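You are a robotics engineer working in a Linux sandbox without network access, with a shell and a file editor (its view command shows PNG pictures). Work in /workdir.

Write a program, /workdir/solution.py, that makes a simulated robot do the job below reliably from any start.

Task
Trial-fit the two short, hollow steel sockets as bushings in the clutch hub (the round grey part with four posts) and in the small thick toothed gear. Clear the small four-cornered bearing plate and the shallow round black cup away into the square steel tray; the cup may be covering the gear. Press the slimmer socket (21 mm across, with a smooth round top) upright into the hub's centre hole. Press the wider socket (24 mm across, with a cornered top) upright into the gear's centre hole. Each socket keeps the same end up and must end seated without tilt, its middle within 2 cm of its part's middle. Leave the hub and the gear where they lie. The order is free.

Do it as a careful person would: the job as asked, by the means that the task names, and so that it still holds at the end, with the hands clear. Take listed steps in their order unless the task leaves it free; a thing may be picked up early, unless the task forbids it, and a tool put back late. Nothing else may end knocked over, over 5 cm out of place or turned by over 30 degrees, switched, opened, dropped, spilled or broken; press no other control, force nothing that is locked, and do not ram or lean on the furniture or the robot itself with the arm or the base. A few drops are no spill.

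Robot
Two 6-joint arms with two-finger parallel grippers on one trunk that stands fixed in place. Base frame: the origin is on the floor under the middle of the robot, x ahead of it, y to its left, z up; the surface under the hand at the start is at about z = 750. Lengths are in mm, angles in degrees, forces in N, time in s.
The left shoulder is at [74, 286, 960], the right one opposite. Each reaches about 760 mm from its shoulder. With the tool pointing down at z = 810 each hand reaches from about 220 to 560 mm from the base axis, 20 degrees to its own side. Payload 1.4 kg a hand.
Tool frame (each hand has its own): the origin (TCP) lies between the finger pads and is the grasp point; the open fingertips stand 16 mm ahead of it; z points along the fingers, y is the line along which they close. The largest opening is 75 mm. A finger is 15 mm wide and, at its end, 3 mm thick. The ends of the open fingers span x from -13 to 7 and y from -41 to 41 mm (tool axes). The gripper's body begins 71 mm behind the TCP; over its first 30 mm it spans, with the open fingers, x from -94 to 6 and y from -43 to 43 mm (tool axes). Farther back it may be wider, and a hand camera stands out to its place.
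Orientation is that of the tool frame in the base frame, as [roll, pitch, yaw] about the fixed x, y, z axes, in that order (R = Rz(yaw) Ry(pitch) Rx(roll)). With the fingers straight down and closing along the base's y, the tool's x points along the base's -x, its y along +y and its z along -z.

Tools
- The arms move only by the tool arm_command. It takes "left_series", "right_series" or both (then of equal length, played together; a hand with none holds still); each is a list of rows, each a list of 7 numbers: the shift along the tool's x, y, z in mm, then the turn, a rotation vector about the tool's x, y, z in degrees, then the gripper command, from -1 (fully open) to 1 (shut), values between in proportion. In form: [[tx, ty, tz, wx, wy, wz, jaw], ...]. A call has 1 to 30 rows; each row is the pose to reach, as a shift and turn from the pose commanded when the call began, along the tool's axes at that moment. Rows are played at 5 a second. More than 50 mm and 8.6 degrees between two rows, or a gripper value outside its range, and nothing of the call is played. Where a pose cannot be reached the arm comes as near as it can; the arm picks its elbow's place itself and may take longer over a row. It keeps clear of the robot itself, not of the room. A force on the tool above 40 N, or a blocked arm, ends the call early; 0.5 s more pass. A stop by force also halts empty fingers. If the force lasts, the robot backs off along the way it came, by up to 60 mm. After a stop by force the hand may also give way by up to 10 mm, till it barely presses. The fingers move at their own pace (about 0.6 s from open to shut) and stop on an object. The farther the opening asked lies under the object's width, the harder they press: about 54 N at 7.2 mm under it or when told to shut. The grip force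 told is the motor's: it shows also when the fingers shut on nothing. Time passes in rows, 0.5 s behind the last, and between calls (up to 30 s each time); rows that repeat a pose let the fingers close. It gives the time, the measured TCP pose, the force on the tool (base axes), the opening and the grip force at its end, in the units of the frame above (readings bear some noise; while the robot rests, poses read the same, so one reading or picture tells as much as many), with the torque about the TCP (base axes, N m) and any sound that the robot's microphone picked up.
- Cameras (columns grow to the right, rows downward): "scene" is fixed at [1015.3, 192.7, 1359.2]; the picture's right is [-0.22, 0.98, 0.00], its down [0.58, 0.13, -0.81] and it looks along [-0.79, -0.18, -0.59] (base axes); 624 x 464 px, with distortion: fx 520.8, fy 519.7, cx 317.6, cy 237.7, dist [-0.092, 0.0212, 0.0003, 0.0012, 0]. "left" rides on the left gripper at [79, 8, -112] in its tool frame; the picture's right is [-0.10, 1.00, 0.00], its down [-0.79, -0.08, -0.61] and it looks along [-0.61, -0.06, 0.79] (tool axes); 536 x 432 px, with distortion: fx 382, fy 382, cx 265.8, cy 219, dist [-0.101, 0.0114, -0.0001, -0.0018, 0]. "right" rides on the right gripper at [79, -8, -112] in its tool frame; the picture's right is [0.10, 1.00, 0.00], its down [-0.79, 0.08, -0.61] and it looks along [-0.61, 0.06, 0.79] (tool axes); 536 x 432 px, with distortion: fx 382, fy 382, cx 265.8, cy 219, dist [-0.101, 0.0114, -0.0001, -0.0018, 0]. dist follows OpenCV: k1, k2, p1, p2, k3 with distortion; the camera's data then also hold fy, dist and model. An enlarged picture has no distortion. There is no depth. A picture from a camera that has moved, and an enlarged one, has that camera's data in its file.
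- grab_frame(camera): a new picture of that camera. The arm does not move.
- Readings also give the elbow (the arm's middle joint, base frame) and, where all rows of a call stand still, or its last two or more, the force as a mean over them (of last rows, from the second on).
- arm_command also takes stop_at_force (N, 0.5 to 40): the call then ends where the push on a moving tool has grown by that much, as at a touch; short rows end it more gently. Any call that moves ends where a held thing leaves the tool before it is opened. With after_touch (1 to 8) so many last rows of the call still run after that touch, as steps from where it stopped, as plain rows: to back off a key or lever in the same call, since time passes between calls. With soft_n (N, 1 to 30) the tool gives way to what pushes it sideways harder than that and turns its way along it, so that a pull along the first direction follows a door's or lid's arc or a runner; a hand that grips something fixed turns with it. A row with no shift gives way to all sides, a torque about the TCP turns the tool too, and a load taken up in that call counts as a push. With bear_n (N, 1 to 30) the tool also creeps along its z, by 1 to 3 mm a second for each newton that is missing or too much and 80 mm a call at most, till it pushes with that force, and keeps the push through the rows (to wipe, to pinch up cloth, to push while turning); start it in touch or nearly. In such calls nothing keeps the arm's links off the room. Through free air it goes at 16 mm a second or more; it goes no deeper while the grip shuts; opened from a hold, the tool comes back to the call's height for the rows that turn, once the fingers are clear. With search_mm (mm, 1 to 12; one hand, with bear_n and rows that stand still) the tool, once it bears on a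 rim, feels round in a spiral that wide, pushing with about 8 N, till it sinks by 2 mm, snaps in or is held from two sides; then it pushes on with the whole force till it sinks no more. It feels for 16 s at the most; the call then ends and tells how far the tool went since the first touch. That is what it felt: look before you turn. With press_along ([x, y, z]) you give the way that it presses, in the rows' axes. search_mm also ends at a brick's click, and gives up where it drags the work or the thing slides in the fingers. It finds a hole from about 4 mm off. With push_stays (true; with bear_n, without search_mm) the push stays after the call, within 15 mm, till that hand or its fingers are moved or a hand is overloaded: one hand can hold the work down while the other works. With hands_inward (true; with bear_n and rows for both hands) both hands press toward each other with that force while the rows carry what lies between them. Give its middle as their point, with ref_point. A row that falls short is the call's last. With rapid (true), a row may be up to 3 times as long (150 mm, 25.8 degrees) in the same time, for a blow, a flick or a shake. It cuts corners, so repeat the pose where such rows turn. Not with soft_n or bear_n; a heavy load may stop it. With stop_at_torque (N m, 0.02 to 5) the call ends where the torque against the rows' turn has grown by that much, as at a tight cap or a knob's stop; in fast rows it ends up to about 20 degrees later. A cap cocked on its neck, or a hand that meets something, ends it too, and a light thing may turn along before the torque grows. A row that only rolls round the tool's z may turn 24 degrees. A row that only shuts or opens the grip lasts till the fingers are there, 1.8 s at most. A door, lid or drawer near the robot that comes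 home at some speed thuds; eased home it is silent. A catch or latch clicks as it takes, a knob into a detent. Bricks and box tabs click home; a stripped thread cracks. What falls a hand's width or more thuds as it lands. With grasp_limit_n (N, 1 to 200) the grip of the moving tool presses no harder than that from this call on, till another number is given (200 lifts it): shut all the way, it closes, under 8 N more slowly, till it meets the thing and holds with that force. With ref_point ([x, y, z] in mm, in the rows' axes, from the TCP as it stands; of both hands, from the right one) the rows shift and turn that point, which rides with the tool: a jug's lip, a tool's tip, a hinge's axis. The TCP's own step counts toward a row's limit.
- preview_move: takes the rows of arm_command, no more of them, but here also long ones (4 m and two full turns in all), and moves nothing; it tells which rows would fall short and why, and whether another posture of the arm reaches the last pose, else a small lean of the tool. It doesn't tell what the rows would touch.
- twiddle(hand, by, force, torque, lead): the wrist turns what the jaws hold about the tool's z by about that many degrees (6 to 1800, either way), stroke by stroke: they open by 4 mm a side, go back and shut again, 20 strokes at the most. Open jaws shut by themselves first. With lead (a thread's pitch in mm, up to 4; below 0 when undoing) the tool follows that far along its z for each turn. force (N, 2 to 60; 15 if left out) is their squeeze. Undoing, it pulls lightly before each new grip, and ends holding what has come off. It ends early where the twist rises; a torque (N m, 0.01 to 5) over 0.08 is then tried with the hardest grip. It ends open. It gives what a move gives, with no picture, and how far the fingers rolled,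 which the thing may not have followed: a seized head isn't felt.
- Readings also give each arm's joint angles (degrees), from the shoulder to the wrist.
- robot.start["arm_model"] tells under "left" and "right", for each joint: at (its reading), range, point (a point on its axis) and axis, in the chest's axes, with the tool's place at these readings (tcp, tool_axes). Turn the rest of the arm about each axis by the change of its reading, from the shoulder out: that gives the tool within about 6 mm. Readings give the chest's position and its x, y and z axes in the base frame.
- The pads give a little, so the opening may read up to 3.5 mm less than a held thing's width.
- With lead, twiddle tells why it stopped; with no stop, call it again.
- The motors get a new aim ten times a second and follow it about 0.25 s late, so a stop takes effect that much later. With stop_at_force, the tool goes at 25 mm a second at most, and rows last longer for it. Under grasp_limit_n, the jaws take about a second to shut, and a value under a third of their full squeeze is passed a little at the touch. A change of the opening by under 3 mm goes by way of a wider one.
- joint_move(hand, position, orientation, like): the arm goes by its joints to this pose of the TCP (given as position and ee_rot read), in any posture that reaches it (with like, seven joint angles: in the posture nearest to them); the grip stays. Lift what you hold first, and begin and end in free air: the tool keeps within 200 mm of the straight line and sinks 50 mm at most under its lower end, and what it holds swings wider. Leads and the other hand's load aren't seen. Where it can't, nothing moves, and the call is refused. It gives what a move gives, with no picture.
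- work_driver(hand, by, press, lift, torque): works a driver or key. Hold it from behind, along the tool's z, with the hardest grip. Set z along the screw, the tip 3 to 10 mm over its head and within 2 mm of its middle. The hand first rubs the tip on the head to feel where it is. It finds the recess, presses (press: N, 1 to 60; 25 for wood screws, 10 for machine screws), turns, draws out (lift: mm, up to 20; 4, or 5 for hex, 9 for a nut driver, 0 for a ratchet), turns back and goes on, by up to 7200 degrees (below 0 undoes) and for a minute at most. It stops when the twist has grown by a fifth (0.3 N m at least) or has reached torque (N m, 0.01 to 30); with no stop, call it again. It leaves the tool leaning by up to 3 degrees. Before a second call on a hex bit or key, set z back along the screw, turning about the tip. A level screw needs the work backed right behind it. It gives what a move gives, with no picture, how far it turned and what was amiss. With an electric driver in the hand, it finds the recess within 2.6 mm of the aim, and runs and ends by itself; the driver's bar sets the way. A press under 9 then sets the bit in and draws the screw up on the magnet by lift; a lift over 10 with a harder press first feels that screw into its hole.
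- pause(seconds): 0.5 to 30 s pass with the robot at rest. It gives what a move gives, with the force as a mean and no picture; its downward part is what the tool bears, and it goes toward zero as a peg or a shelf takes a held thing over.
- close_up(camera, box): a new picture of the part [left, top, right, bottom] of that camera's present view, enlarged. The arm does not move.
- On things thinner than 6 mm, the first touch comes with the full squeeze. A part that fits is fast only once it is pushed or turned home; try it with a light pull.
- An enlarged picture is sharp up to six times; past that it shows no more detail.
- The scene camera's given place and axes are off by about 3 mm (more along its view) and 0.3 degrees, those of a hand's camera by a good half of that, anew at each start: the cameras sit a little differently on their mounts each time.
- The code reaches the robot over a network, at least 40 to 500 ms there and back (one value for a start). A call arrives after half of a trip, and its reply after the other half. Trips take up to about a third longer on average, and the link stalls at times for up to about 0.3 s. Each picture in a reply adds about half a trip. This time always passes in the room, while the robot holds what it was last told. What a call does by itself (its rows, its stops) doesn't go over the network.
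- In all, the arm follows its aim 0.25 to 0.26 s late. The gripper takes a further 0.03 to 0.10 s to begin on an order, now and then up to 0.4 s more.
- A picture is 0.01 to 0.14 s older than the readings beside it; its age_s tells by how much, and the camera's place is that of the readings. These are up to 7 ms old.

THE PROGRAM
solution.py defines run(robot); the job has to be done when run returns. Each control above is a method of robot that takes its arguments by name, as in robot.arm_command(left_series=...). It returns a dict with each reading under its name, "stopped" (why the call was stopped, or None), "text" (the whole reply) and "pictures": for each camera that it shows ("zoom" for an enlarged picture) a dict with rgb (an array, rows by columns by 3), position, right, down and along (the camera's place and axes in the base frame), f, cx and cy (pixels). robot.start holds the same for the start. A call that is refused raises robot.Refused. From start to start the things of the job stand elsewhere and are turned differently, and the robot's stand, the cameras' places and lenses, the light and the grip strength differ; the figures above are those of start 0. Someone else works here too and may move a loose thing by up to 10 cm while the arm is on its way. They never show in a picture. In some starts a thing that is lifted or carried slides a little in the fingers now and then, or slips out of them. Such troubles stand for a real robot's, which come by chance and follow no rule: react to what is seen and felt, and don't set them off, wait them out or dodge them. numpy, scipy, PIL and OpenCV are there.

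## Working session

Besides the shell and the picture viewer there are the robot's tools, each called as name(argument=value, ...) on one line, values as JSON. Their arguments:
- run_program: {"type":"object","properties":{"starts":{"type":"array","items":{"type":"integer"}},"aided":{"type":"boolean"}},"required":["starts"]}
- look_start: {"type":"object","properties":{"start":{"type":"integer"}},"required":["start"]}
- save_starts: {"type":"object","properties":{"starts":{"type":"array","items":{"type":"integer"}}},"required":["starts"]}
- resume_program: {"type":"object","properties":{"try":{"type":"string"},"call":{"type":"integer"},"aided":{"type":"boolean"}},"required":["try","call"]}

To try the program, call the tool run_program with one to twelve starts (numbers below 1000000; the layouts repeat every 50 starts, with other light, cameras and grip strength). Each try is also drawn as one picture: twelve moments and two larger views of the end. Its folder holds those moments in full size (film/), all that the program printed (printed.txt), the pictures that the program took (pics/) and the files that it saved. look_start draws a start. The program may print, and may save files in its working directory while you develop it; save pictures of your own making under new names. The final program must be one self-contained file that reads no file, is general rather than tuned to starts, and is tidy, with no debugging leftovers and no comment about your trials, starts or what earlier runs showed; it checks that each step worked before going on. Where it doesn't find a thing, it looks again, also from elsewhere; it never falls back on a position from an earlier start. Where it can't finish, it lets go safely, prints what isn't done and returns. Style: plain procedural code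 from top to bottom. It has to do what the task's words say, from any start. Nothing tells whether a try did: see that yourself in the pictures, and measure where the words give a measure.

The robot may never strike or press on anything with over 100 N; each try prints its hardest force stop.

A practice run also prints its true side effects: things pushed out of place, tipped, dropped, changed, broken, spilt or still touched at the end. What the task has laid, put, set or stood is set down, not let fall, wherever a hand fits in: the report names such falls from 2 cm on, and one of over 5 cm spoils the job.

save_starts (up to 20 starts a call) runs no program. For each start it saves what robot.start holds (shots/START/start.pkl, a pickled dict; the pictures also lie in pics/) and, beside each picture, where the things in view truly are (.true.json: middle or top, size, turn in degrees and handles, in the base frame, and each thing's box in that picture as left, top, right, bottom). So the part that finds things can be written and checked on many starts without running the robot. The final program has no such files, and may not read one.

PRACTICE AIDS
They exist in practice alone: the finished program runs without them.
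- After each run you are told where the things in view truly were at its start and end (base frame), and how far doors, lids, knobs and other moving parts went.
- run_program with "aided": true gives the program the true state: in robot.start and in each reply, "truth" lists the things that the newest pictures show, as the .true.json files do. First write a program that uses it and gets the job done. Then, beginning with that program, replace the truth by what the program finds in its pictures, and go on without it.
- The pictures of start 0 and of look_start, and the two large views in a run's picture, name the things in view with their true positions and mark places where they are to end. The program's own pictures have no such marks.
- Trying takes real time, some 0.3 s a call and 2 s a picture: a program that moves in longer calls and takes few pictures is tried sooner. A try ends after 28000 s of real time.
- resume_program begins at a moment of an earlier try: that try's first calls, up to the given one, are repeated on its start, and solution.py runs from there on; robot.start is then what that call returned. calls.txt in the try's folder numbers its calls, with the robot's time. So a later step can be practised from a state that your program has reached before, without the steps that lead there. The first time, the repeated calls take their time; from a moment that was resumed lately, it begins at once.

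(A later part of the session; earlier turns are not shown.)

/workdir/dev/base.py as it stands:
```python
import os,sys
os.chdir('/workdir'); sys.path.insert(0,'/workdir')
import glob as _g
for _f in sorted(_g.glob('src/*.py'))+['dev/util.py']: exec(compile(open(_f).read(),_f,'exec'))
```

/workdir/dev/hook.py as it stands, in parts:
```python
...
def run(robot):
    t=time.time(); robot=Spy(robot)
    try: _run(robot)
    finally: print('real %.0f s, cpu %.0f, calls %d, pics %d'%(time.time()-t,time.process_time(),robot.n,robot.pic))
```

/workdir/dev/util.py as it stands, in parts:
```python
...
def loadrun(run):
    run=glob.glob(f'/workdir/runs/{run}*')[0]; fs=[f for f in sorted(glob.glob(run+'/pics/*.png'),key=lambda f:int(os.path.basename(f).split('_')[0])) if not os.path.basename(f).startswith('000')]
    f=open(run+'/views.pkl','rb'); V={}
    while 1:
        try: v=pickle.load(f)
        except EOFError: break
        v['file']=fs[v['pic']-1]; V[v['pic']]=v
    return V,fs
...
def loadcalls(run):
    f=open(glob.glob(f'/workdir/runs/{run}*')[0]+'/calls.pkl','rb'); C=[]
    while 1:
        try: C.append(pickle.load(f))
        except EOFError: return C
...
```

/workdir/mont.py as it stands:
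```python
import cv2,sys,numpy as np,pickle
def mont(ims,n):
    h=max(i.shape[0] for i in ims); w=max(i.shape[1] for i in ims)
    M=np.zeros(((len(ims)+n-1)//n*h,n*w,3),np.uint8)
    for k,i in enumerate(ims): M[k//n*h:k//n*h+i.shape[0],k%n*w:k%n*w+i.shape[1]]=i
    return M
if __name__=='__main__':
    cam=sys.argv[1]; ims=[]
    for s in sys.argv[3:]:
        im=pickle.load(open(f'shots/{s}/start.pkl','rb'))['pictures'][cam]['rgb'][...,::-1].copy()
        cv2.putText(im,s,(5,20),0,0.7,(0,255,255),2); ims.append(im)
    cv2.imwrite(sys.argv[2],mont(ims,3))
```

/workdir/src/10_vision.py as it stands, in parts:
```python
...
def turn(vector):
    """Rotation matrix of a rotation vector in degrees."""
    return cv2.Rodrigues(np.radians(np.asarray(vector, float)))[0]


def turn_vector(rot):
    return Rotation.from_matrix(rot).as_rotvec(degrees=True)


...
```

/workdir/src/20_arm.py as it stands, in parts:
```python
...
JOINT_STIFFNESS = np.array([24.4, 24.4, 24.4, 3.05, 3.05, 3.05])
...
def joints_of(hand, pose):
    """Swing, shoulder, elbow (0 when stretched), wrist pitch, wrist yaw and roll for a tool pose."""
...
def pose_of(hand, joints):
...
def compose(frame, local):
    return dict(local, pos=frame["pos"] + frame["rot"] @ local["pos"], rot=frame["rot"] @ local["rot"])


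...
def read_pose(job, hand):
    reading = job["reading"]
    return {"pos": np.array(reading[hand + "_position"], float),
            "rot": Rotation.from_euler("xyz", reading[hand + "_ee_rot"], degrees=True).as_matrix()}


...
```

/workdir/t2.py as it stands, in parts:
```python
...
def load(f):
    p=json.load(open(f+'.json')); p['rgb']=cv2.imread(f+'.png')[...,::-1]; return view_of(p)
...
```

run_program(starts=[1,4,12,14], aided=true)

```text
start 1: the program crashed; ended at 63 s after 55 calls; force stops 0; side effects: drive gear was pushed out of place; picture: runs/022_start1/film.png
truly, at the start (base frame, mm): clutch lifter plate middle [650.0, 69.0, 756.0], turned -90.0 degrees; steel soaking tray middle [408.0, 279.0, 770.0], turned -124.0 degrees; socket middle [464.0, 134.0, 764.0], turned 44.0 degrees; clutch hub middle [560.0, 80.0, 766.0], turned -90.0 degrees; oil spinner cup middle [460.0, -60.0, 772.0], turned -90.0 degrees; socket middle [364.0, -118.0, 764.0], turned -124.0 degrees; primary drive gear middle [460.0, -60.0, 757.0], turned -90.0 degrees; wire brush middle [365.0, -420.0, 770.0], turned 88.0 degrees; blue plastic scraper middle [474.0, -394.0, 761.0], turned 85.0 degrees
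truly, at the end (base frame, mm): clutch lifter plate middle [650.0, 69.0, 756.0], turned -90.0 degrees; steel soaking tray middle [408.0, 279.0, 770.0], turned -124.0 degrees; socket middle [464.0, 134.0, 764.0], turned 44.0 degrees; clutch hub middle [560.0, 80.0, 766.0], turned -90.0 degrees; oil spinner cup middle [516.0, 11.0, 759.0], turned 127.0 degrees; socket middle [364.0, -118.0, 764.0], turned -124.0 degrees; primary drive gear middle [417.0, 55.0, 757.0], turned -10.0 degrees; used clutch spring middle [688.0, -57.0, 762.0], turned -123.0 degrees; used clutch spring middle [698.0, -41.0, 762.0], turned -123.0 degrees; used clutch spring middle [708.0, -25.0, 762.0], turned -123.0 degrees; socket extension bar middle [744.0, 102.0, 763.0], turned -90.0 degrees; used clutch spring middle [740.0, -27.0, 770.0], turned -90.0 degrees; black side panel middle [753.0, -99.0, 762.0], turned -90.0 degrees; short steel bar middle [806.0, 56.0, 755.0], turned -90.0 degrees; wire brush middle [365.0, -420.0, 770.0], turned 88.0 degrees; oily grey rag middle [390.0, -700.0, 758.0], its own corners [[451.0, -623.0, 751.0], [485.0, -712.0, 751.0], [361.0, -806.0, 751.0], [301.0, -689.0, 749.0]], 72% lying open
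real 107 s, cpu 14, calls 55, pics 38
Traceback (most recent call last):
  File "solution.py", line 1137, in run
    try: _run(robot)
         ~~~~^^^^^^^
  File "solution.py", line 1171, in _run
    job=setup(robot); uncover(job)
                      ~~~~~~~^^^^^
  File "solution.py", line 1167, in uncover
    clear_away(job,'cup')
    ~~~~~~~~~~^^^^^^^^^^^
  File "solution.py", line 953, in clear_away
    check_tray(job, carry(job, hand, pose))
                    ~~~~~^^^^^^^^^^^^^^^^^
  File "solution.py", line 880, in carry
    straight(job, hand, shifted(nudged(start, change * leg / legs), height * UP), 12)
    ~~~~~~~~^^^^^^^^^^^^^^^^^^^^^^^^^^^^^^^^^^^^^^^^^^^^^^^^^^^^^^^^^^^^^^^^^^^^^^^^^
  File "solution.py", line 569, in straight
    follow(job, hand, path, push)
    ~~~~~~^^^^^^^^^^^^^^^^^^^^^^^
  File "solution.py", line 554, in follow
    play(job, hand, rows)
    ~~~~^^^^^^^^^^^^^^^^^
  File "solution.py", line 522, in play
    raise RuntimeError(f"the {hand} arm was stopped: {job['reading']['stopped']}")
RuntimeError: the left arm was stopped: stopped in row 5 (left hand): the held thing left the tool; the commanded pose is now the measured one

start 4: the program crashed; ended at 374 s after 277 calls; force stops 0; side effects: drive gear was pushed out of place; socket is still touched; picture: runs/022_start4/film.png
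truly, at the start (base frame, mm): clutch lifter plate middle [650.0, -31.0, 756.0], turned -90.0 degrees; steel soaking tray middle [424.0, 184.0, 770.0], turned -161.0 degrees; socket middle [472.0, -41.0, 764.0], turned -7.0 degrees; clutch hub middle [560.0, -20.0, 766.0], turned -90.0 degrees; oil spinner cup middle [460.0, -160.0, 772.0], turned -90.0 degrees; socket middle [325.0, -226.0, 764.0], turned -51.0 degrees; primary drive gear middle [460.0, -160.0, 757.0], turned -90.0 degrees; wire brush middle [365.0, -520.0, 770.0], turned 88.0 degrees; used clutch spring middle [688.0, -157.0, 762.0], turned -123.0 degrees
truly, at the end (base frame, mm): clutch lifter plate middle [650.0, -31.0, 756.0], turned -90.0 degrees; steel soaking tray middle [424.0, 184.0, 770.0], turned -161.0 degrees; socket middle [472.0, -41.0, 764.0], turned -7.0 degrees; clutch hub middle [560.0, -20.0, 766.0], turned -90.0 degrees; oil spinner cup middle [456.0, 197.0, 761.0], turned -56.0 degrees; socket middle [409.0, -175.0, 782.0], turned -58.0 degrees; primary drive gear middle [397.0, -178.0, 757.0], turned -86.0 degrees; used clutch spring middle [688.0, -157.0, 762.0], turned -123.0 degrees; used clutch spring middle [698.0, -141.0, 762.0], turned -123.0 degrees; used clutch spring middle [708.0, -125.0, 762.0], turned -123.0 degrees; used clutch spring middle [740.0, -127.0, 770.0], turned -90.0 degrees; black side panel middle [753.0, -199.0, 762.0], turned -90.0 degrees; clutch flange bolt middle [767.0, -216.0, 757.0], turned 75.0 degrees; socket extension bar middle [744.0, 2.0, 763.0], turned -90.0 degrees; clutch flange bolt middle [783.0, -205.0, 757.0], turned 64.0 degrees; clutch flange bolt middle [786.0, -179.0, 758.0], turned 56.0 degrees
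real 626 s, cpu 25, calls 277, pics 92
Traceback (most recent call last):
  File "solution.py", line 1137, in run
    try: _run(robot)
         ~~~~^^^^^^^
  File "solution.py", line 1177, in _run
    straight(job,hand,P(13,[3.5,0,5])); v=look(job,hand,(8,)); old=job['parts'][host]['pos']; sighted(job,hand,v,host); out=[]
                                                                                              ~~~~~~~^^^^^^^^^^^^^^^^^
  File "solution.py", line 717, in sighted
    raise RuntimeError(f"the {name} is not where it was")
RuntimeError: the gear is not where it was

start 12: the program crashed; ended at 93 s after 78 calls; force stops 0; side effects: none; picture: runs/022_start12/film.png
truly, at the start (base frame, mm): clutch lifter plate middle [550.0, 19.0, 756.0], turned -90.0 degrees; steel soaking tray middle [325.0, 243.0, 770.0], turned 33.0 degrees; socket middle [289.0, 21.0, 764.0], turned 112.0 degrees; clutch hub middle [395.0, 26.0, 766.0], turned 100.0 degrees; oil spinner cup middle [360.0, -110.0, 772.0], turned -90.0 degrees; socket middle [273.0, -223.0, 764.0], turned 147.0 degrees; primary drive gear middle [360.0, -110.0, 757.0], turned -90.0 degrees; wire brush middle [265.0, -470.0, 770.0], turned 88.0 degrees; used clutch spring middle [588.0, -107.0, 762.0], turned -123.0 degrees; low round stool middle [566.0, 353.0, 833.0], turned -90.0 degrees; used clutch spring middle [598.0, -91.0, 762.0], turned -123.0 degrees; small nut middle [604.0, 193.0, 752.0], turned -80.0 degrees; used clutch spring middle [608.0, -75.0, 762.0], turned -123.0 degrees; blue plastic scraper middle [374.0, -444.0, 761.0], turned 85.0 degrees; used clutch spring middle [640.0, -77.0, 770.0], turned -90.0 degrees; black side panel middle [653.0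, -149.0, 762.0], turned -90.0 degrees
truly, at the end (base frame, mm): clutch lifter plate middle [550.0, 19.0, 756.0], turned -90.0 degrees; steel soaking tray middle [325.0, 243.0, 770.0], turned 33.0 degrees; socket middle [289.0, 21.0, 764.0], turned 112.0 degrees; clutch hub middle [395.0, 26.0, 766.0], turned 100.0 degrees; oil spinner cup middle [345.0, 214.0, 761.0], turned -81.0 degrees; socket middle [273.0, -223.0, 764.0], turned 147.0 degrees; primary drive gear middle [360.0, -110.0, 757.0], turned -90.0 degrees; wire brush middle [265.0, -470.0, 770.0], turned 88.0 degrees; blue plastic scraper middle [374.0, -444.0, 761.0], turned 85.0 degrees; used clutch spring middle [588.0, -107.0, 762.0], turned -123.0 degrees; used clutch spring middle [598.0, -91.0, 762.0], turned -123.0 degrees; used clutch spring middle [608.0, -75.0, 762.0], turned -123.0 degrees; black side panel middle [653.0, -149.0, 762.0], turned -90.0 degrees; used clutch spring middle [640.0, -77.0, 770.0], turned -90.0 degrees; clutch flange bolt middle [667.0, -166.0, 757.0], turned 75.0 degrees; clutch flange bolt middle [683.0, -155.0, 757.0], turned 64.0 degrees
real 149 s, cpu 18, calls 78, pics 49
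Traceback (most recent call last):
  File "solution.py", line 1137, in run
    try: _run(robot)
         ~~~~^^^^^^^
  File "solution.py", line 1173, in _run
    hand,h0,lean=fetch(job,name); host=HOST[name]
                 ~~~~~^^^^^^^^^^
  File "solution.py", line 1155, in fetch
    plan=approach(job,name); hand,_,lean=plan; pick_up(job,name,*plan)
  File "solution.py", line 840, in approach
    sighted(job, hand, view, name, [TABLE, TABLE + MOUTH["wide"]] if name == "cup" else [])
    ~~~~~~~^^^^^^^^^^^^^^^^^^^^^^^^^^^^^^^^^^^^^^^^^^^^^^^^^^^^^^^^^^^^^^^^^^^^^^^^^^^^^^^^
  File "solution.py", line 717, in sighted
    raise RuntimeError(f"the {name} is not where it was")
RuntimeError: the wide is not where it was

start 14: the program crashed; ended at 104 s after 63 calls; force stops 0; side effects: none; picture: runs/022_start14/film.png
truly, at the start (base frame, mm): clutch lifter plate middle [600.0, -31.0, 756.0], turned -90.0 degrees; steel soaking tray middle [375.0, 146.0, 770.0], turned -1.0 degrees; socket middle [359.0, -37.0, 764.0], turned -141.0 degrees; clutch hub middle [510.0, -20.0, 766.0], turned -90.0 degrees; oil spinner cup middle [410.0, -160.0, 772.0], turned -90.0 degrees; socket middle [383.0, -333.0, 764.0], turned 105.0 degrees; primary drive gear middle [410.0, -160.0, 757.0], turned -90.0 degrees; wire brush middle [315.0, -520.0, 770.0], turned 88.0 degrees; used clutch spring middle [638.0, -157.0, 762.0], turned -123.0 degrees; used clutch spring middle [648.0, -141.0, 762.0], turned -123.0 degrees; low round stool middle [616.0, 303.0, 833.0], turned -90.0 degrees; blue plastic scraper middle [424.0, -494.0, 761.0], turned 85.0 degrees; used clutch spring middle [658.0, -125.0, 762.0], turned -123.0 degrees; used clutch spring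 middle [690.0, -127.0, 770.0], turned -90.0 degrees; black side panel middle [703.0, -199.0, 762.0], turned -90.0 degrees; clutch flange bolt middle [717.0, -216.0, 757.0], turned 75.0 degrees
truly, at the end (base frame, mm): clutch lifter plate middle [600.0, -31.0, 756.0], turned -90.0 degrees; steel soaking tray middle [375.0, 146.0, 770.0], turned -1.0 degrees; socket middle [359.0, -37.0, 764.0], turned -141.0 degrees; clutch hub middle [510.0, -20.0, 766.0], turned -90.0 degrees; oil spinner cup middle [372.0, 109.0, 761.0], turned -44.0 degrees; socket middle [342.0, -242.0, 764.0], turned 105.0 degrees; primary drive gear middle [410.0, -160.0, 757.0], turned -90.0 degrees; wire brush middle [315.0, -520.0, 770.0], turned 88.0 degrees; blue plastic scraper middle [424.0, -494.0, 761.0], turned 85.0 degrees; used clutch spring middle [638.0, -157.0, 762.0], turned -123.0 degrees; used clutch spring middle [648.0, -141.0, 762.0], turned -123.0 degrees; black side panel middle [703.0, -199.0, 762.0], turned -90.0 degrees; used clutch spring middle [658.0, -125.0, 762.0], turned -123.0 degrees; clutch flange bolt middle [717.0, -216.0, 757.0], turned 75.0 degrees; used clutch spring middle [690.0, -127.0, 770.0], turned -90.0 degrees; clutch flange bolt middle [733.0, -205.0, 757.0], turned 64.0 degrees
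real 149 s, cpu 17, calls 63, pics 41
Traceback (most recent call last):
  File "solution.py", line 1137, in run
    try: _run(robot)
         ~~~~^^^^^^^
  File "solution.py", line 1173, in _run
    hand,h0,lean=fetch(job,name); host=HOST[name]
                 ~~~~~^^^^^^^^^^
  File "solution.py", line 1155, in fetch
    plan=approach(job,name); hand,_,lean=plan; pick_up(job,name,*plan)
  File "solution.py", line 840, in approach
    sighted(job, hand, view, name, [TABLE, TABLE + MOUTH["wide"]] if name == "cup" else [])
    ~~~~~~~^^^^^^^^^^^^^^^^^^^^^^^^^^^^^^^^^^^^^^^^^^^^^^^^^^^^^^^^^^^^^^^^^^^^^^^^^^^^^^^^
  File "solution.py", line 717, in sighted
    raise RuntimeError(f"the {name} is not where it was")
RuntimeError: the wide is not where it was
```

```bash
cd /workdir; grep '^X' runs/022_start4/log.txt | sed 's/  */ /g; s/\[ /[/g' | cut -c1-140; echo; sed -n '/sighted cup/,$p' runs/022_start1/log.txt | cut -c1-140 | sed 's/  */ /g' | head -30; grep 'search\|sighted' runs/022_start12/log.txt
```

```text
X == wide right lean 12 corner 30.3 gap 20.1
X y 22/ 21 e 0 mv0.4 [2.7 2.4 -0.4] [2. -0.1 -1.8] [0.2 0.7 -1.1] [-1.4 2.8 -3.5] [-1.6 3.7 -5.1] 778.0
X y 16/ 15 e 0 mv0.4 [4.9 2.4 0.3] [2.4 -0.7 -1.5] [-0.6 0.2 -1.1] [-3.8 -0.6 -3.7] [-4.2 -1.4 -5.5] 778.0
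X y 12/ 11 e 0 mv3.3 [3.3 -0.1 -0.7] [2.6 0.2 -1.7] [-1.7 0.4 -1.4] [-6. 0.5 -3.3] [-7.6 -0.8 -5.7] 778.0
X y 8/ 7 e 0 mv7.1 [4.5 -0.2 -0.2] [2.5 0.3 -1.7] [0.1 0.1 -2.1] [-2.8 -0.2 -4.2] [-3.1 -1.5 -5.9] 778.0
X y 4/ 2 e 0 mv2.4 [3.9 -0.4 -2.3] [3.3 0.6 -1.5] [-0.9 0. -2.4] [-4.6 0.2 -4.4] [-4.2 -2.1 -5.9] 778.0
X y 0/ -2 e 0 mv3.4 [4.8 1.7 -0.1] [3.4 -1.3 -1.5] [-2.5 0.1 -1.6] [-6. -0.2 -2.8] [-7. -2.6 -5.3] 778.0
X y -4/ -6 e 0 mv6.3 [4.2 0.9 -0.1] [3.7 -0.3 -1.4] [-0.9 0.6 -1.7] [-3. -0.1 -3.9] [-2.6 -1.8 -5.5] 778.0
X y -8/-10 e 0 mv2.2 [3.7 0. 1. ] [1.5 -1.2 -2.4] [-1.5 -0.2 -1.9] [-4. -1.2 -3.3] [-5. -3.2 -5.4] 778.0
X y-12/-13 e 0 mv4.5 [3.3 0.8 0.8] [1.2 -1.3 -2. ] [-3.1 0.2 -0.8] [-6.5 -1.5 -3.4] [-8.5 -3.4 -5.7] 778.0
X y-16/-18 e 0 mv7.8 [4.2 1.3 -0.5] [3.5 -0.6 -1.6] [-1.4 0.6 -1.9] [-3.1 0.8 -3.6] [-1.8 -1.5 -5.1] 778.0
X y 22/ 22 e 30 mv1.6 [4.8 0.5 2. ] [4.4 1. 1.2] [-0.6 -1. 1.6] [-2.4 0.6 0.6] [-2.7 2.5 -0.9] 778.0
X y 16/ 15 e 30 mv2.8 [5.7 -2.2 2.3] [6.6 -1.1 1.9] [1.2 -0.5 1.9] [-0.5 0.8 0.3] [0.1 2. -1.5] 778.0
X y 12/ 11 e 30 mv0.4 [2.5 0.4 0.9] [3. 1. 0.6] [-0.8 0.1 1.1] [-1.4 2.4 -0.9] [-1.2 3.1 -2.3] 778.0
X y 8/ 7 e 30 mv0.8 [5.5 -0. 2.4] [5.5 0.4 1.9] [-1.3 -0.8 1.1] [-3.7 0.5 -1.2] [-3.5 2.1 -2.4] 778.0
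X y 4/ 3 e 30 mv3.5 [6.2 -0.3 2.1] [6.4 0.2 1.7] [-1.2 -0.6 0.3] [-3.5 0.5 -1.4] [-2.9 2.7 -2.3] 778.0
X y 0/ -1 e 30 mv2.8 [5.9 -0.4 2.1] [6. 0.7 1.9] [1.6 -0.2 1.7] [-1.7 1.7 -1.7] [-1.3 3.1 -2.8] 778.0
X y -4/ -5 e 30 mv1.2 [4.1 -0.2 1.4] [4.6 1.2 1.3] [-0.3 -0.7 0.2] [-3.8 -0.2 -2. ] [-3.7 2.1 -2.9] 778.0
X y -8/ -9 e 30 mv3.4 [4.5 -0.4 1.5] [4.7 0.1 1.1] [2.2 -0.1 1.8] [-1.8 2.1 -1.1] [-1.8 2.7 -2.5] 778.0
X y-12/-13 e 30 mv1.1 [4.4 0.1 2. ] [4.3 0.1 1.7] [-0.7 1.2 1.4] [-2.5 1.8 0.1] [-5.7 2.5 -2.6] 778.0

 sighted cup [458.6 -69.6 764.9] [ 0.1 3.7 14.9] 0.75 yaw 0.0
 #34 t44 l 4 [458.5, -55.6, 783.2] F [0.8, -1.0, 2.1] gap 75.1 0.0 
 look pic 28 l 208 tool [455.1 -65.2 782.9] [-43.1 -20.9 0.1] shift [-3.4 -9.6 -0.3] [-0.4 -0.7 1.3]
 #36 t46 l 2 [459.2, -57.3, 785.5] F [-9.7, 8.3, 1.8] gap 75.1 0.1 
 look pic 29 l 208 tool [456.2 -66.5 785.2] [-43.3 -21. 0. ] shift [-3. -9.2 -0.3] [-0.4 -0.7 1.3]
 #38 t47 l 2 [459.0, -58.1, 785.5] F [1.9, -2.5, -0.2] gap 75.1 0.1 
 look pic 30 l 216 tool [456.4 -66.7 784.4] [-43.3 -21.1 0. ] shift [-2.6 -8.6 -1.1] [-0.5 -0.6 1.2]
 #40 t49 l 2 [454.9, -54.4, 780.1] F [3.7, -2.8, -1.4] gap 75.1 0.1 
 look pic 31 l 192 tool [452.6 -62.5 778.8] [-43.1 -20.1 0.2] shift [-2.3 -8.1 -1.3] [-0.5 -0.6 1.2]
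 #42 t50 l 2 [459.7, -59.7, 788.2] F [-7.8, 6.8, -0.5] gap 75.1 0.0 
 look pic 32 l 222 tool [457.6 -68.7 788.1] [-43. -21.5 -0.2] shift [-2.1 -9. -0.1] [-0.5 -0.8 1.2]
 #44 t52 l 2 [455.4, -57.3, 780.5] F [-0.1, 0.2, -0.8] gap 75.1 0.0 
 look pic 33 l 191 tool [453.2 -65. 779.2] [-43.1 -20.7 0.1] shift [-2.2 -7.7 -1.3] [-0.4 -0.6 1.2]
 zoom pic 34 left
 sighted cup [458.7 -69.8 764.9] [ 0.1 -0.2 0. ] 0.82 yaw 0.0
 #47 t54 l 3 [455.0, -56.4, 780.9] F [-2.2, 3.1, 0.7] gap 55.7 55.9 
 TRUE cup [460.0, -60.0, 772.0] -92.0 0 [765.0, 779.0]
 TRUE gear [461.0, -61.0, 757.0] -94.0 0 [750.0, 765.0]
 look pic 35 l 197 tool [452.7 -64.3 779.3] [-43.1 -20.5 0.1] shift [-2.3 -7.9 -1.6] [-0.5 -0.7 1.2]
 #49 t56 l 6 [449.8, -51.7, 805.3] F [-0.7, 1.6, -4.2] gap 55.7 55.5 
 TRUE cup [455.0, -56.0, 796.0] -92.0 2 [787.0, 804.0]
 TRUE gear [455.0, -56.0, 781.0] -94.0 2 [772.0, 790.0]
 look pic 36 l 267 tool [447.5 -59.6 803.4] [-43.1 -18.4 0.1] shift [-2.3 -7.9 -1.9] [-0.4 -0.6 1.1]
 #51 t58 l 3 [455.6, -56.1, 817.2] F [-4.7, 3.7, -4.3] gap 55.7 55.9 
 TRUE cup [460.0, -60.0, 808.0] -92.0 0 [801.0, 816.0]
 TRUE gear [460.0, -61.0, 793.0] -94.0 0 [786.0, 801.0]
 TRUE gear [461.0, -61.0, 794.0] -94.0 0 [786.0, 801.0]
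 look pic 37 l 297 tool [452.6 -64.1 815.8] [-43.1 -20.4 0.2] shift [-3. -8. -1.4] [-0.5 -0.5 1.2]
 #53 t61 l 10 [446.1, 49.5, 819.3] F [6.8, -5.4, -3.8] gap 55.7 55.9 
 TRUE cup [450.0, 44.0, 811.0] -86.0 0 [804.0, 819.0]
  search tray [322.7 239.8 750. ] 0.99
  search hub [392.2  23.  750. ] 0.95
  search gear [ 358.8 -115.7  750. ] 0.85
  search cup [ 357.9 -118.   750. ] 0.93
  search plate [547.4  15.8 750. ] 0.96
  search stool [563.  351.2 750. ] 0.89
  sighted cup [ 357.4 -114.1  764.9] [-0.5  3.9 14.9] 0.8 yaw 0.0
  sighted cup [ 357.4 -114.3  764.9] [ 0.1 -0.2  0. ] 0.83 yaw 0.0
  sighted wide [ 268.7 -225.3  750. ] [-2.1  4.5  0. ] 0.37 yaw 9.9
```

```bash
cd /workdir && cat > dev/a2.py <<'EOF'
exec(open('/workdir/dev/base.py').read())
def rp(r,h): return read_pose({'reading':r},h)
def track(run,h):
    s=int(run.split('start')[1]); st=pickle.load(open(f'shots/{s}/start.pkl','rb')); cmd=rp(st,h); prev=joints_of(h,cmd); R=[]
    for n,kw,r in loadcalls(run):
        if h+'_series' not in kw: continue
        row=np.array(kw[h+'_series'][-1]); cmd=compose(cmd,dict(pos=row[:3],rot=turn(row[3:6])))
        if r['stopped'] or len(r)>len(loadcalls.__dict__.setdefault('r0',r)): break
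        q=joints_of(h,rp(r,h)); R.append((n,q,q-prev,joints_of(h,cmd)-q,r)); prev=q
    return R
if __name__=='__main__':
  for run,h in(('021_start2','left'),('021_start8','left'),('022_start1','left'),('022_start4','right'),('022_start12','left'),('022_start14','right'),('020_start0','right')):
    R=track(run,h); D=np.array([r[2] for r in R]); L=np.array([r[3] for r in R]); free=np.array([abs(r[4][h+'_ft_force'][2])<6 for r in R]); free[60:]=False
    up=np.array([np.median(L[(D[:,j]>0.15)&free,j]) for j in range(6)]); dn=np.array([np.median(L[(D[:,j]<-0.15)&free,j]) for j in range(6)])
    print(run,h,len(R),'slack',(up-dn)/2,'bias',(up+dn)/2)
  for n,q,d,l,r in track('022_start1','left')[2:16]: print(n,q.round(0),d,l)
EOF
python dev/a2.py 2>/dev/null | sed 's/  */ /g'; python - <<'EOF'
import pickle
d=pickle.load(open('/workdir/shots/1/start.pkl','rb')); print([k for k in d])
import sys; exec(open('/workdir/dev/base.py').read()); print(loadcalls('022_start1')[5][2])
EOF
```

```text
021_start2 left 7 slack [ 0.02 0.23 0.12 -0.01 0.22 0.09] bias [-0.16 0.33 0.04 -0.24 0.1 0.02]
021_start8 left 6 slack [0.19 0.42 0.2 0.22 0.17 0.06] bias [ 0.05 0.17 0.3 -0.1 -0.1 -0.01]
022_start1 left 10 slack [0.54 0.5 0.2 0.02 0.21 0.2 ] bias [ 0.88 -4.75 8.94 -4.39 -0.18 -0.38]
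022_start4 right 5 slack [0.33 0.46 0.14 0.27 0.06 0.35] bias [-0.18 -0.19 0.33 -0.23 -0.02 -0.14]
022_start12 left 10 slack [ 0.13 0.48 0.2 -0.06 0.2 0.19] bias [ 0.06 0.2 -0.09 -0.22 -0.09 -0.06]
022_start14 right 5 slack [0.24 0.11 0.27 0.12 0.09 0.25] bias [ 0.04 0.35 0.08 -0.27 -0.11 -0.18]
020_start0 right 12 slack [0.16 0.67 0.45 0.26 0.23 0.29] bias [ 0.01 -0.14 -0.05 -0.05 0. -0.03]
28 [-54. 55. 39. 70. 1. 2.] [ 0.08 45.49 -35.96 -22.8 2.22 2.05] [ 0.42 -4.86 9.8 -5.1 0.17 -0.21]
30 [-54. 58. 45. 62. 1. 3.] [-0.38 3.03 5.68 -8.01 -0.37 0.95] [ 0.41 -4.29 9.37 -4.59 -0.58 -0.14]
32 [-54. 58. 44. 63. 0. 3.] [-0.02 0.12 -0.86 0.81 -0.55 0.22] [ 0.21 -5.82 9.53 -4.79 -0.45 -0.22]
35 [-54. 58. 48. 59. 0. 2.] [ 0.23 -0.29 4.33 -4.63 -0.04 -0.61] [ 0.52 -5.25 9.12 -4.34 -0.23 -0.56]
37 [-54. 58. 47. 60. 0. 3.] [ 0.06 0.11 -0.73 1.23 0.16 0.33] [ 0.62 -4.68 8.9 -4.57 -0.13 -0.19]
39 [-54. 58. 48. 58. 0. 2.] [-0.11 -0.14 0.81 -1.36 0.05 -0.29] [ 0.54 -3.91 9.16 -4.41 0.13 -0.58]
41 [-54. 58. 48. 59. 0. 3.] [-0. 0.08 -0.32 0.84 0.05 0.3 ] [ 0.32 -4. 8.5 -4.18 0. -0.01]
43 [-54. 58. 48. 59. 0. 3.] [-0.09 0.14 -0.26 0.02 0. -0.01] [ 0.26 -4.08 8.58 -4.54 -0.1 -0.22]
['stopped', 'text', 'clock', 'left_position', 'left_ee_rot', 'left_ft_force', 'left_wrist_torque', 'left_finger_gap', 'left_gripper_force', 'left_joint angles', 'left_elbow', 'right_position', 'right_ee_rot', 'right_ft_force', 'right_wrist_torque', 'right_finger_gap', 'right_gripper_force', 'right_joint angles', 'right_elbow', 'chest position', 'chest axes', 'pictures', 'arm_model']
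{'stopped': None, 'clock': 39.5, 'left_position': [356.6, -115.4, 804.3], 'left_ee_rot': [-179.4, 14.9, 128.8], 'left_ft_force': [-5.2, 7.6, -0.9], 'left_wrist_torque': [-0.01, -0.08, 0.01], 'left_finger_gap': 75.0, 'left_gripper_force': 0.0, 'left_joint angles': [54.3, 58.1, 0.0, 57.5, 49.5, 90.2, 3.0], 'left_elbow': [201.9, 102.2, 1100.1], 'right_position': [129.7, -570.5, 1011.8], 'right_ee_rot': [-179.5, 3.5, 105.2], 'right_ft_force': [0.0, 0.4, 0.6], 'right_wrist_torque': [-0.04, -0.03, 0.02], 'right_finger_gap': 75.0, 'right_gripper_force': 0.1, 'right_joint angles': [-75.2, 8.4, 0.0, 87.8, 80.3, 90.5, -0.4], 'right_elbow': [74.9, -357.1, 1221.0], "left joints allow a turn about the tool's z of": [120.0, -110.0], 'chest position': [0.1, -0.0, 960.2], 'chest axes': [[1.0, 0.0, 0.0], [0.0, 1.0, 0.0], [0.0, 0.0, 1.0]]}
```

```bash
cd /workdir && sed -i "s/ or len(r)>len(loadcalls.__dict__.setdefault('r0',r))//" dev/a2.py && sed -i "s/\[2:16\]/[0:16]/" dev/a2.py && python dev/a2.py 2>/dev/null | sed 's/  */ /g'; grep -h EXTRA runs/02[12]*/log.txt | cut -c1-330 | head; sed -n 24,30p runs/022_start1/calls.txt
```

```text
021_start2 left 350 slack [0.14 0.75 0.28 0.15 0.14 0.2 ] bias [ 0.01 -0.09 -0.09 -0.21 -0.02 -0.01]
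021_start8 left 86 slack [0.17 0.73 0.28 0.22 0.24 0.22] bias [ 0.04 0.01 0.02 0.04 0.06 -0.03]
022_start1 left 24 slack [ 0.99 0.03 -1.38 -0.11 0.13 0.71] bias [ 1.33 -4.24 7.2 -4.05 -0.38 -0.92]
022_start4 right 162 slack [0.1 0.63 0.24 0.36 0.23 0.16] bias [ 0.03 -0.07 0.23 -0.08 0.1 -0.06]
022_start12 left 24 slack [0.13 0.62 0.27 0.14 0.15 0.19] bias [ 0.07 -0.09 -0.22 -0.02 -0.15 -0.09]
022_start14 right 21 slack [0.2 0.48 0.47 0.21 0.12 0.19] bias [ 0.07 -0.02 -0.2 -0.1 0.04 -0. ]
020_start0 right 106 slack [ 0.14 0.12 0.22 -1.01 0.23 0.38] bias [-0. 0.56 -0.21 1.26 0.05 -0.03]
3 [75. 8. 73. 95. -0. -0.] [101.19 1.43 -9.77 4.78 -0.51 -26.09] [ 2.32 3.12 -3.45 0.34 -0.33 -2.32]
26 [-54. 9. 75. 93. -1. -0.] [-128.98 1.11 1.47 -1.27 -1. -0.12] [ 0.27 -4.21 4.3 -0.4 0.37 -0.29]
28 [-54. 55. 39. 70. 1. 2.] [ 0.08 45.49 -35.96 -22.8 2.22 2.05] [ 0.42 -4.86 9.8 -5.1 0.17 -0.21]
30 [-54. 58. 45. 62. 1. 3.] [-0.38 3.03 5.68 -8.01 -0.37 0.95] [ 0.41 -4.29 9.37 -4.59 -0.58 -0.14]
32 [-54. 58. 44. 63. 0. 3.] [-0.02 0.12 -0.86 0.81 -0.55 0.22] [ 0.21 -5.82 9.53 -4.79 -0.45 -0.22]
35 [-54. 58. 48. 59. 0. 2.] [ 0.23 -0.29 4.33 -4.63 -0.04 -0.61] [ 0.52 -5.25 9.12 -4.34 -0.23 -0.56]
37 [-54. 58. 47. 60. 0. 3.] [ 0.06 0.11 -0.73 1.23 0.16 0.33] [ 0.62 -4.68 8.9 -4.57 -0.13 -0.19]
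39 [-54. 58. 48. 58. 0. 2.] [-0.11 -0.14 0.81 -1.36 0.05 -0.29] [ 0.54 -3.91 9.16 -4.41 0.13 -0.58]
41 [-54. 58. 48. 59. 0. 3.] [-0. 0.08 -0.32 0.84 0.05 0.3 ] [ 0.32 -4. 8.5 -4.18 0. -0.01]
43 [-54. 58. 48. 59. 0. 3.] [-0.09 0.14 -0.26 0.02 0. -0.01] [ 0.26 -4.08 8.58 -4.54 -0.1 -0.22]
46 [-54. 58. 48. 59. 0. 3.] [-0.03 -0.05 0.09 -0.34 0.02 0.02] [ 0.28 -4.03 8.49 -4.19 -0.12 -0.24]
48 [-54. 56. 45. 65. 0. 3.] [ 0.07 -1.92 -2.62 5.64 -0.07 -0.05] [ 0.23 -5.88 7.79 -3.55 -0.05 -0.19]
50 [-54. 56. 43. 66. 0. 3.] [ 0.06 -0.14 -2.29 0.93 0.05 -0.08] [ 0.16 -6.28 9.24 -4.17 0.04 -0.07]
52 [-54. 55. 45. 64. 0. 3.] [ 0.03 -0.44 2.3 -1.16 0.07 0.37] [ 0.22 -5.94 8.55 -3.94 0.06 -0.35]
54 [-54. 56. 43. 66. 0. 2.] [-0.04 0.03 -1.62 1.19 -0.03 -0.54] [ 0.38 -5.36 8.77 -4.28 0.12 -0.65]
56 [-46. 36. 80. 49. -1. -3.] [ 8.34 -19.93 36.59 -16.53 -1.8 -5.43] [ 0.75 -4.58 5.83 -2.65 -0.51 -1.1 ]
    #350 t423 l 13 [609.2, 93.4, 815.0] F [-3.5, 2.4, 4.0] gap 16.8 57.1  EXTRA {'stopped': 'stopped in row 13 (left hand): the arm was blocked; the commanded pose is now the measured one', 'stops so far': 1, 'stopped in row 13 (left hand)': 'the arm was blocked; the commanded pose is now the measured one'}
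    #351 t424 l 2 [609.0, 93.2, 815.1] F [-5.2, 2.9, 0.9] gap 16.8 57.3  EXTRA {'stops so far': 1}
    #352 t426 l 5 [598.7, 96.3, 822.2] F [-1.4, 1.7, -3.4] gap 16.8 57.1  EXTRA {'stops so far': 1}
    #354 t428 l 4 [611.0, 89.0, 842.6] F [-2.2, 0.4, -1.5] gap 16.8 56.9  EXTRA {'stops so far': 1}
    #356 t430 l 2 [609.2, 90.6, 843.9] F [6.5, -2.3, 0.2] gap 16.8 57.1  EXTRA {'stops so far': 1}
    #358 t433 l 6 [553.4, 81.8, 844.6] F [4.8, -3.1, -1.4] gap 16.8 57.0  EXTRA {'stops so far': 1}
    #360 t436 l 7 [494.1, 71.2, 842.5] F [5.1, -2.4, -0.8] gap 16.8 57.0  EXTRA {'stops so far': 1}
    #362 t438 l 6 [493.4, 67.3, 809.0] F [0.8, -0.3, 2.1] gap 16.8 57.0  EXTRA {'stops so far': 1}
    #364 t440 l 2 [492.4, 68.9, 804.8] F [0.6, -0.3, 1.0] gap 16.8 57.2  EXTRA {'stops so far': 1}
    #366 t443 l 6 [488.6, 71.5, 795.6] F [-5.1, 3.7, 4.6] gap 16.8 56.8  EXTRA {'stops so far': 1}
24 18.9 s close_up
25 28.4 s close_up
26 28.6 s close_up
27 35.4 s arm_command
28 35.5 s grab_frame
29 39.5 s arm_command
30 39.6 s grab_frame
```

```bash
cd /workdir; awk '/^X y 16\/ 15 e  0/{f=1} f' runs/022_start4/log.txt | head -24 | cut -c1-150 | sed 's/  */ /g; s/\.0\b//g'; echo; awk '/STEP slim/{f=1} f' runs/021_start2/log.txt | sed -n '/sighted hub/,$p' | grep 'look\|BEAR' | head -14 | cut -c1-150 | sed 's/  */ /g; s/\.0\b//g'
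```

```text
X y 16/ 15 e 0 mv0.4 [4.9 2.4 0.3] [ 2.4 -0.7 -1.5] [-0.6 0.2 -1.1] [-3.8 -0.6 -3.7] [-4.2 -1.4 -5.5] 778
 #103 t132 r 4 [454.7, -156.3, 803] F [-1.6, 0.2, 1.4] gap 20.1 58.7 
 #104 t134 r 7 [454.5, -156.2, 814.3] F [-0.2, 0.1, -2.5] gap 20.1 59 
 TRUE wide [456, -161, 789] -29 4 [773, 804]
 #105 t136 r 4 [454.3, -153.4, 811.3] F [1.6, -0.2, -1.5] gap 20.1 59 
 TRUE wide [460, -160, 784] -34 13 [767, 801]
 look pic 57 r 153 tool [ 449.8 -160.7 803.1] [ 27.6 -24.4 -3.7] shift [-4.5 -7.3 -8.2] [-0.3 3.9 2.8]
 zoom pic 58 right
 sighted gear [ 453.7 -159.6 750. ] [-3.2 -1.1 0. ] 0.81 yaw 0
 #108 t138 r 5 [450.6, -155, 805.2] F [2.9, 0.5, -1.3] gap 20.1 59.1 
 TRUE wide [456, -160, 778] -34 13 [761, 795]
 #109 t139 r 2 [450, -155, 804.2] F [-4.9, -2.7, 1] gap 20.1 59 
 #110 t141 r 7 [445.6, -155.7, 804.5] F [4.9, 1.4, -1.4] gap 20.1 58.7 
 TRUE wide [452, -162, 777] -34 13 [760, 794]
 TRUE gear [454, -162, 757] -90 0 [750, 765]
 #111 t142 r 4 [441.9, -156.3, 802.8] F [-1.3, -0.9, 2.1] gap 20.1 58.8 
 TRUE wide [449, -163, 777] -34 13 [760, 794]
 TRUE gear [451, -163, 757] -90 0 [750, 765]
 #112 t144 r 7 [445.8, -156.7, 801.7] F [-2.9, -0.2, 2.9] gap 20.1 59.1 
 TRUE wide [449, -163, 778] -34 3 [763, 793]
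 TRUE gear [450, -163, 757] -90 0 [750, 765]
X y 12/ 11 e 0 mv3.3 [ 3.3 -0.1 -0.7] [ 2.6 0.2 -1.7] [-1.7 0.4 -1.4] [-6. 0.5 -3.3] [-7.6 -0.8 -5.7] 778
 #113 t146 r 4 [447.7, -157.7, 803.1] F [-0.4, 0.7, 0.8] gap 20.1 59.1 
 #114 t148 r 7 [447.1, -156.6, 814.5] F [0, 0, -3] gap 20.1 59.3 

 look pic 381 l 255 tool [338.8 65.6 806.9] [-68.7 -17.7 3.3] shift [ 0.8 1. -1.3] [-0.7 0.4 0.5]
 look pic 383 l 219 tool [336.5 68. 799.5] [-64.7 -18.9 3. ] shift [ 1.1 1.9 -0.9] [-0.7 0.3 0.1]
 BEAR hd -64 tilt 13 F 1.3 2 [-0.4 -0.4 -0.6] tilt 13.2 Fz 0.2 true [-2. 1. 15.] yaw 11 tilt 13
 look pic 384 l 228 tool [336.4 68.6 799.7] [-67.9 -18.5 3.4] shift [ 1.5 2.2 -0.6] [-0.8 0.4 -0. ]
 BEAR hd -67 tilt 13 F 1.3 2 [-1.1 -0.4 -0.5] tilt 13 Fz -0.1 true [-1. 2. 15.] yaw 8 tilt 13
 look pic 385 l 226 tool [336. 68.5 799.6] [-65.2 -18.7 3.1] shift [ 0.9 1.7 -0.7] [-0.8 0.3 0.1]
 BEAR hd -64 tilt 13 F 1.3 2 [-1.2 -0.5 -0.6] tilt 13 Fz 1.4 true [-1. 2. 15.] yaw 11 tilt 13
 look pic 386 l 36 tool [339. 66.6 799.7] [-67. -13. 0.8] shift [ 5.3 -0.4 0.7] [-0.5 0.2 -0.2]
 BEAR hd -67 tilt 8 F 3.8 19 [-1.2 -0.2 -1.3] tilt 7 Fz 16.4 true [-1. 0. 15.] yaw 9 tilt 8
 look pic 387 l 103 tool [337.5 67.1 800. ] [-65.3 -14.6 1.9] shift [ 6.3 -1.3 2.1] [-1.2 -0.8 -0.2]
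 BEAR hd -64 tilt 8 F 3.8 19 [-1.5 -0.3 -0.8] tilt 8.8 Fz 14.7 true [-1. 0. 15.] yaw 11 tilt 9
 look pic 388 l 230 tool [337.6 66.4 800.1] [-62.1 -13.5 1.4] shift [ 5.9 -0.5 2. ] [-1.2 -0.7 -0.3]
 BEAR hd -61 tilt 8 F 3.8 19 [-1.6 -0.3 -0.8] tilt 7.6 Fz 18.2 true [-1. 0. 15.] yaw 14 tilt 8
 look pic 389 l 219 tool [337.1 66.4 800.1] [-59.4 -14. 1.8] shift [ 6.2 -0.9 2. ] [-1.3 -0.8 -0.3]
```

```bash
cd /workdir && cat > dev/a3.py <<'EOF'
__name__='x'; exec(open('/workdir/dev/a2.py').read())
def wl(h,q,r):
    p=pose_of(h,q); P=[pose_of(h,x) for x in q+0.1*np.eye(6)]
    J=np.array([np.r_[a['pos']-p['pos'],1000*np.radians(turn_vector(a['rot']@p['rot'].T))] for a in P])*10
    return -J@np.r_[r[h+'_ft_force'],r[h+'_wrist_torque']]/JOINT_STIFFNESS
for run,h in(('021_start2','left'),('021_start8','left'),('022_start4','right')):
    R=track(run,h); L=np.array([r[3] for r in R]); W=np.array([wl(h,r[1],r[4]) for r in R])
    print(run,'mean',(W-L).mean(0),'std',(W-L).std(0),'dstd',np.median(abs(np.diff(W-L,axis=0)),0))
for run,h in(('022_start1','left'),('022_start12','left')):
  for n,q,d,l,r in track(run,h)[2:17]: print(n,q[1:3].round(0),d,wl(h,q,r))
EOF
python dev/a3.py 2>/dev/null | sed 's/  */ /g'
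```

```text
021_start2 mean [-0.02 0.05 -0.05 0.13 -0.09 0.08] std [0.21 0.71 0.73 4.99 0.82 0.42] dstd [0.17 0.55 0.67 3.78 0.71 0.35]
021_start8 mean [-0.06 0.02 -0.03 0.18 -0.2 0.03] std [0.37 0.85 0.84 6.39 1.76 1.02] dstd [0.33 0.64 0.89 5.02 1.22 0.67]
022_start4 mean [ 0.04 -0.02 -0.07 -0.08 -0.05 0.08] std [0.18 0.63 0.59 4.02 0.73 0.33] dstd [0.16 0.6 0.59 3.5 0.55 0.3 ]
28 [55. 39.] [ 0.08 45.49 -35.96 -22.8 2.22 2.05] [ 0.54 -0.87 -1.7 -12.05 1.97 -0.28]
30 [58. 45.] [-0.38 3.03 5.68 -8.01 -0.37 0.95] [ -0.03 -1.03 -2.39 -16.56 -0.55 0.53]
32 [58. 44.] [-0.02 0.12 -0.86 0.81 -0.55 0.22] [ -0.08 -1.3 -2.08 -12.6 -0.53 0.21]
35 [58. 48.] [ 0.23 -0.29 4.33 -4.63 -0.04 -0.61] [-0.12 -0.47 -0.41 -1.48 -0.38 -0.3 ]
37 [58. 47.] [ 0.06 0.11 -0.73 1.23 0.16 0.33] [ 0.32 -1.47 -2.83 -17.88 1.1 0.29]
39 [58. 48.] [-0.11 -0.14 0.81 -1.36 0.05 -0.29] [-0.01 1.02 1.6 9.12 0.41 -0.43]
41 [58. 48.] [-0. 0.08 -0.32 0.84 0.05 0.3 ] [ 0.27 -0.95 -1.54 -8.98 0.84 -0.08]
43 [58. 48.] [-0.09 0.14 -0.26 0.02 0. -0.01] [ 0.26 -0.38 -0.93 -6.49 0.8 0.02]
46 [58. 48.] [-0.03 -0.05 0.09 -0.34 0.02 0.02] [-0.25 -0.44 -1.25 -8.63 -0.38 0.23]
48 [56. 45.] [ 0.07 -1.92 -2.62 5.64 -0.07 -0.05] [ 0.09 -1.69 -2.21 -11.74 0.46 0.22]
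50 [56. 43.] [ 0.06 -0.14 -2.29 0.93 0.05 -0.08] [-0. -1. -1.03 -4.69 0.24 0.09]
52 [55. 45.] [ 0.03 -0.44 2.3 -1.16 0.07 0.37] [-0.14 -0.44 -0.28 -0.44 -0.25 0.13]
54 [56. 43.] [-0.04 0.03 -1.62 1.19 -0.03 -0.54] [ 0.03 -1.17 -1.5 -7.98 0.29 -0.25]
56 [36. 80.] [ 8.34 -19.93 36.59 -16.53 -1.8 -5.43] [ 0.42 0.28 1.35 8.16 1.34 -0.46]
58 [ 22. 102.] [ 11.82 -13.68 21.67 -7.73 -2.66 -9.67] [ 0.13 -0.19 0.75 5.39 0.37 -0.05]
28 [55. 39.] [ 0.08 45.49 -35.96 -22.8 2.22 2.05] [ 0.54 -0.87 -1.7 -12.05 1.97 -0.28]
30 [58. 45.] [-0.38 3.03 5.68 -8.01 -0.37 0.95] [ -0.03 -1.03 -2.39 -16.56 -0.55 0.53]
32 [58. 44.] [-0.02 0.12 -0.86 0.81 -0.55 0.22] [ -0.08 -1.3 -2.08 -12.6 -0.53 0.21]
35 [58. 48.] [ 0.23 -0.29 4.33 -4.63 -0.04 -0.61] [-0.12 -0.47 -0.41 -1.48 -0.38 -0.3 ]
37 [58. 47.] [ 0.06 0.11 -0.73 1.23 0.16 0.33] [ 0.32 -1.47 -2.83 -17.88 1.1 0.29]
39 [58. 48.] [-0.11 -0.14 0.81 -1.36 0.05 -0.29] [-0.01 1.02 1.6 9.12 0.41 -0.43]
41 [58. 48.] [-0. 0.08 -0.32 0.84 0.05 0.3 ] [ 0.27 -0.95 -1.54 -8.98 0.84 -0.08]
43 [58. 48.] [-0.09 0.14 -0.26 0.02 0. -0.01] [ 0.26 -0.38 -0.93 -6.49 0.8 0.02]
46 [58. 48.] [-0.03 -0.05 0.09 -0.34 0.02 0.02] [-0.25 -0.44 -1.25 -8.63 -0.38 0.23]
48 [56. 45.] [ 0.07 -1.92 -2.62 5.64 -0.07 -0.05] [ 0.09 -1.69 -2.21 -11.74 0.46 0.22]
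50 [56. 43.] [ 0.06 -0.14 -2.29 0.93 0.05 -0.08] [-0. -1. -1.03 -4.69 0.24 0.09]
52 [55. 45.] [ 0.03 -0.44 2.3 -1.16 0.07 0.37] [-0.14 -0.44 -0.28 -0.44 -0.25 0.13]
54 [56. 43.] [-0.04 0.03 -1.62 1.19 -0.03 -0.54] [ 0.03 -1.17 -1.5 -7.98 0.29 -0.25]
56 [36. 80.] [ 8.34 -19.93 36.59 -16.53 -1.8 -5.43] [ 0.42 0.28 1.35 8.16 1.34 -0.46]
58 [ 22. 102.] [ 11.82 -13.68 21.67 -7.73 -2.66 -9.67] [ 0.13 -0.19 0.75 5.39 0.37 -0.05]
```

```bash
cd /workdir && sed -i "s#glob.glob(f'/workdir/runs/{run}\*')\[0\]#sorted(glob.glob(f'/workdir/runs/{run}*'))[0]#" dev/util.py && cat > dev/a3.py <<'EOF'
__name__='x'; exec(open('/workdir/dev/a2.py').read())
for run,h,a,b in(('022_start1','left',0,14),('022_start12','left',2,14),('022_start4','right',100,112)):
  print(run)
  for n,q,d,l,r in track(run,h)[a:b]: print(n,q[1:3].round(0),d[:5],l[:5])
EOF
python dev/a3.py 2>/dev/null | sed 's/  */ /g; s/0\./\./g'
```

```text
022_start1
3 [ 9. 74.] [101.11 2.18 -9.09 4.55 -.51] [ .25 .47 -.44 -.04 -.19]
27 [ 9. 74.] [-117.8 -.56 .19 -.74 .49] [-.35 .49 -.09 -.16 .13]
29 [58. 37.] [ .67 49.67 -37.43 -28.34 -1.39] [ .36 .83 -.76 .08 -.21]
31 [6. 42.] [ .51 1.34 5.31 -7.24 .19] [ .26 1.09 -.01 -.27 .27]
34 [6. 45.] [ .17 .72 2.99 -3.6 -.06] [ .25 1.03 -.2 -.04 .04]
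36 [6. 44.] [-.05 .19 -.9 .61 -.15] [-.11 .49 -.3 .1 -.14]
38 [6. 45.] [-.08 -.12 .28 -.35 -.01] [-.11 -.23 .66 -.33 .38]
40 [6. 46.] [-.07 -.01 1.13 -.12 .3 ] [-.11 -.44 -.11 .06 .17]
42 [6. 44.] [ .07 .04 -1.77 .53 -.49] [-.25 -.68 .07 -.13 -.12]
44 [6. 46.] [-.24 -.1 1.89 -1.2 .41] [-.06 -.77 -.06 .18 .24]
47 [6. 46.] [ .04 .05 -.25 .5 -.01] [-.11 -.83 .19 -.31 .25]
49 [59. 42.] [-.03 -1.45 -3.2 6.65 .08] [-.08 -1.98 -.95 -.24 .17]
51 [58. 42.] [ .06 -1.13 -.29 -.68 .01] [-.04 -2.24 -.85 -.66 -.1 ]
53 [4. 74.] [ 9.27 -17.9 32.12 -14.27 -1.11] [ .28 -1.96 -.04 -1.09 -.54]
022_start12
28 [55. 39.] [ .08 45.49 -35.96 -22.8 2.22] [ .1 .77 -.53 -.39 .26]
30 [58. 45.] [-.38 3.03 5.68 -8.01 -.37] [ .1 .68 -.06 -.13 -.51]
32 [58. 44.] [-.02 .12 -.86 .81 -.55] [-.09 -.74 .02 -.36 -.37]
35 [58. 48.] [ .23 -.29 4.33 -4.63 -.04] [ .2 -.58 .28 -.16 -.14]
37 [58. 47.] [ .06 .11 -.73 1.23 .16] [ .3 .06 -.11 -.3 -.04]
39 [58. 48.] [-.11 -.14 .81 -1.36 .05] [ .22 .72 .3 -.17 .22]
41 [58. 48.] [-. .08 -.32 .84 .05] [ .01 .73 -.53 .13 .08]
43 [58. 48.] [-.09 .14 -.26 .02 . ] [-.05 .67 -.48 -.22 -.02]
46 [58. 48.] [-.03 -.05 .09 -.34 .02] [-.02 .71 -.58 .13 -.04]
48 [56. 45.] [ .07 -1.92 -2.62 5.64 -.07] [-.08 -.72 -1.71 .8 .03]
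50 [56. 43.] [ .06 -.14 -2.29 .93 .05] [-.14 -1.03 -.4 .22 .13]
52 [55. 45.] [ .03 -.44 2.3 -1.16 .07] [-.09 -.86 -.79 .32 .15]
022_start4
200 [ 21. 11.] [-.56 -.94 1.55 -.73 .62] [-.35 -.14 .74 .87 -.37]
201 [ 22. 109.] [ .24 .65 -1.12 1.82 -.43] [ .04 1.74 .83 3.03 -1.39]
202 [28. 98.] [ 2.69 5.58 -1.86 13.21 -4.95] [ .14 1.82 .21 3.18 -1.52]
203 [28. 98.] [ .02 .07 -.37 .19 -.01] [ .13 .32 -.34 -.03 -.24]
204 [27. 97.] [ .02 -.78 -.92 1.79 -.03] [ .1 -.78 -.36 -.11 -.21]
205 [ 21. 109.] [ -1.94 -5.69 12.35 -16.16 2.81] [-.25 -.71 .27 -.44 .28]
208 [ 22. 11.] [-.15 .48 .38 -.64 .14] [-.23 .87 .01 -.55 .34]
209 [ 22. 109.] [ .1 .23 -.34 .35 .1 ] [-.11 .99 -.14 -.52 .14]
210 [ 21. 111.] [-.47 -1. 1.66 -1.3 .3 ] [-.39 -.15 .57 .98 -.16]
211 [ 21. 111.] [ .29 .58 -.65 .94 -.16] [-.16 1.58 .75 3.75 -1.29]
212 [27. 99.] [ 2.55 5.79 -11.51 14.17 -4.92] [-.04 1.85 .26 3.36 -.83]
213 [27. 99.] [-. -.07 -.16 -.01 -.19] [ .06 .47 -.28 .1 -.09]
```

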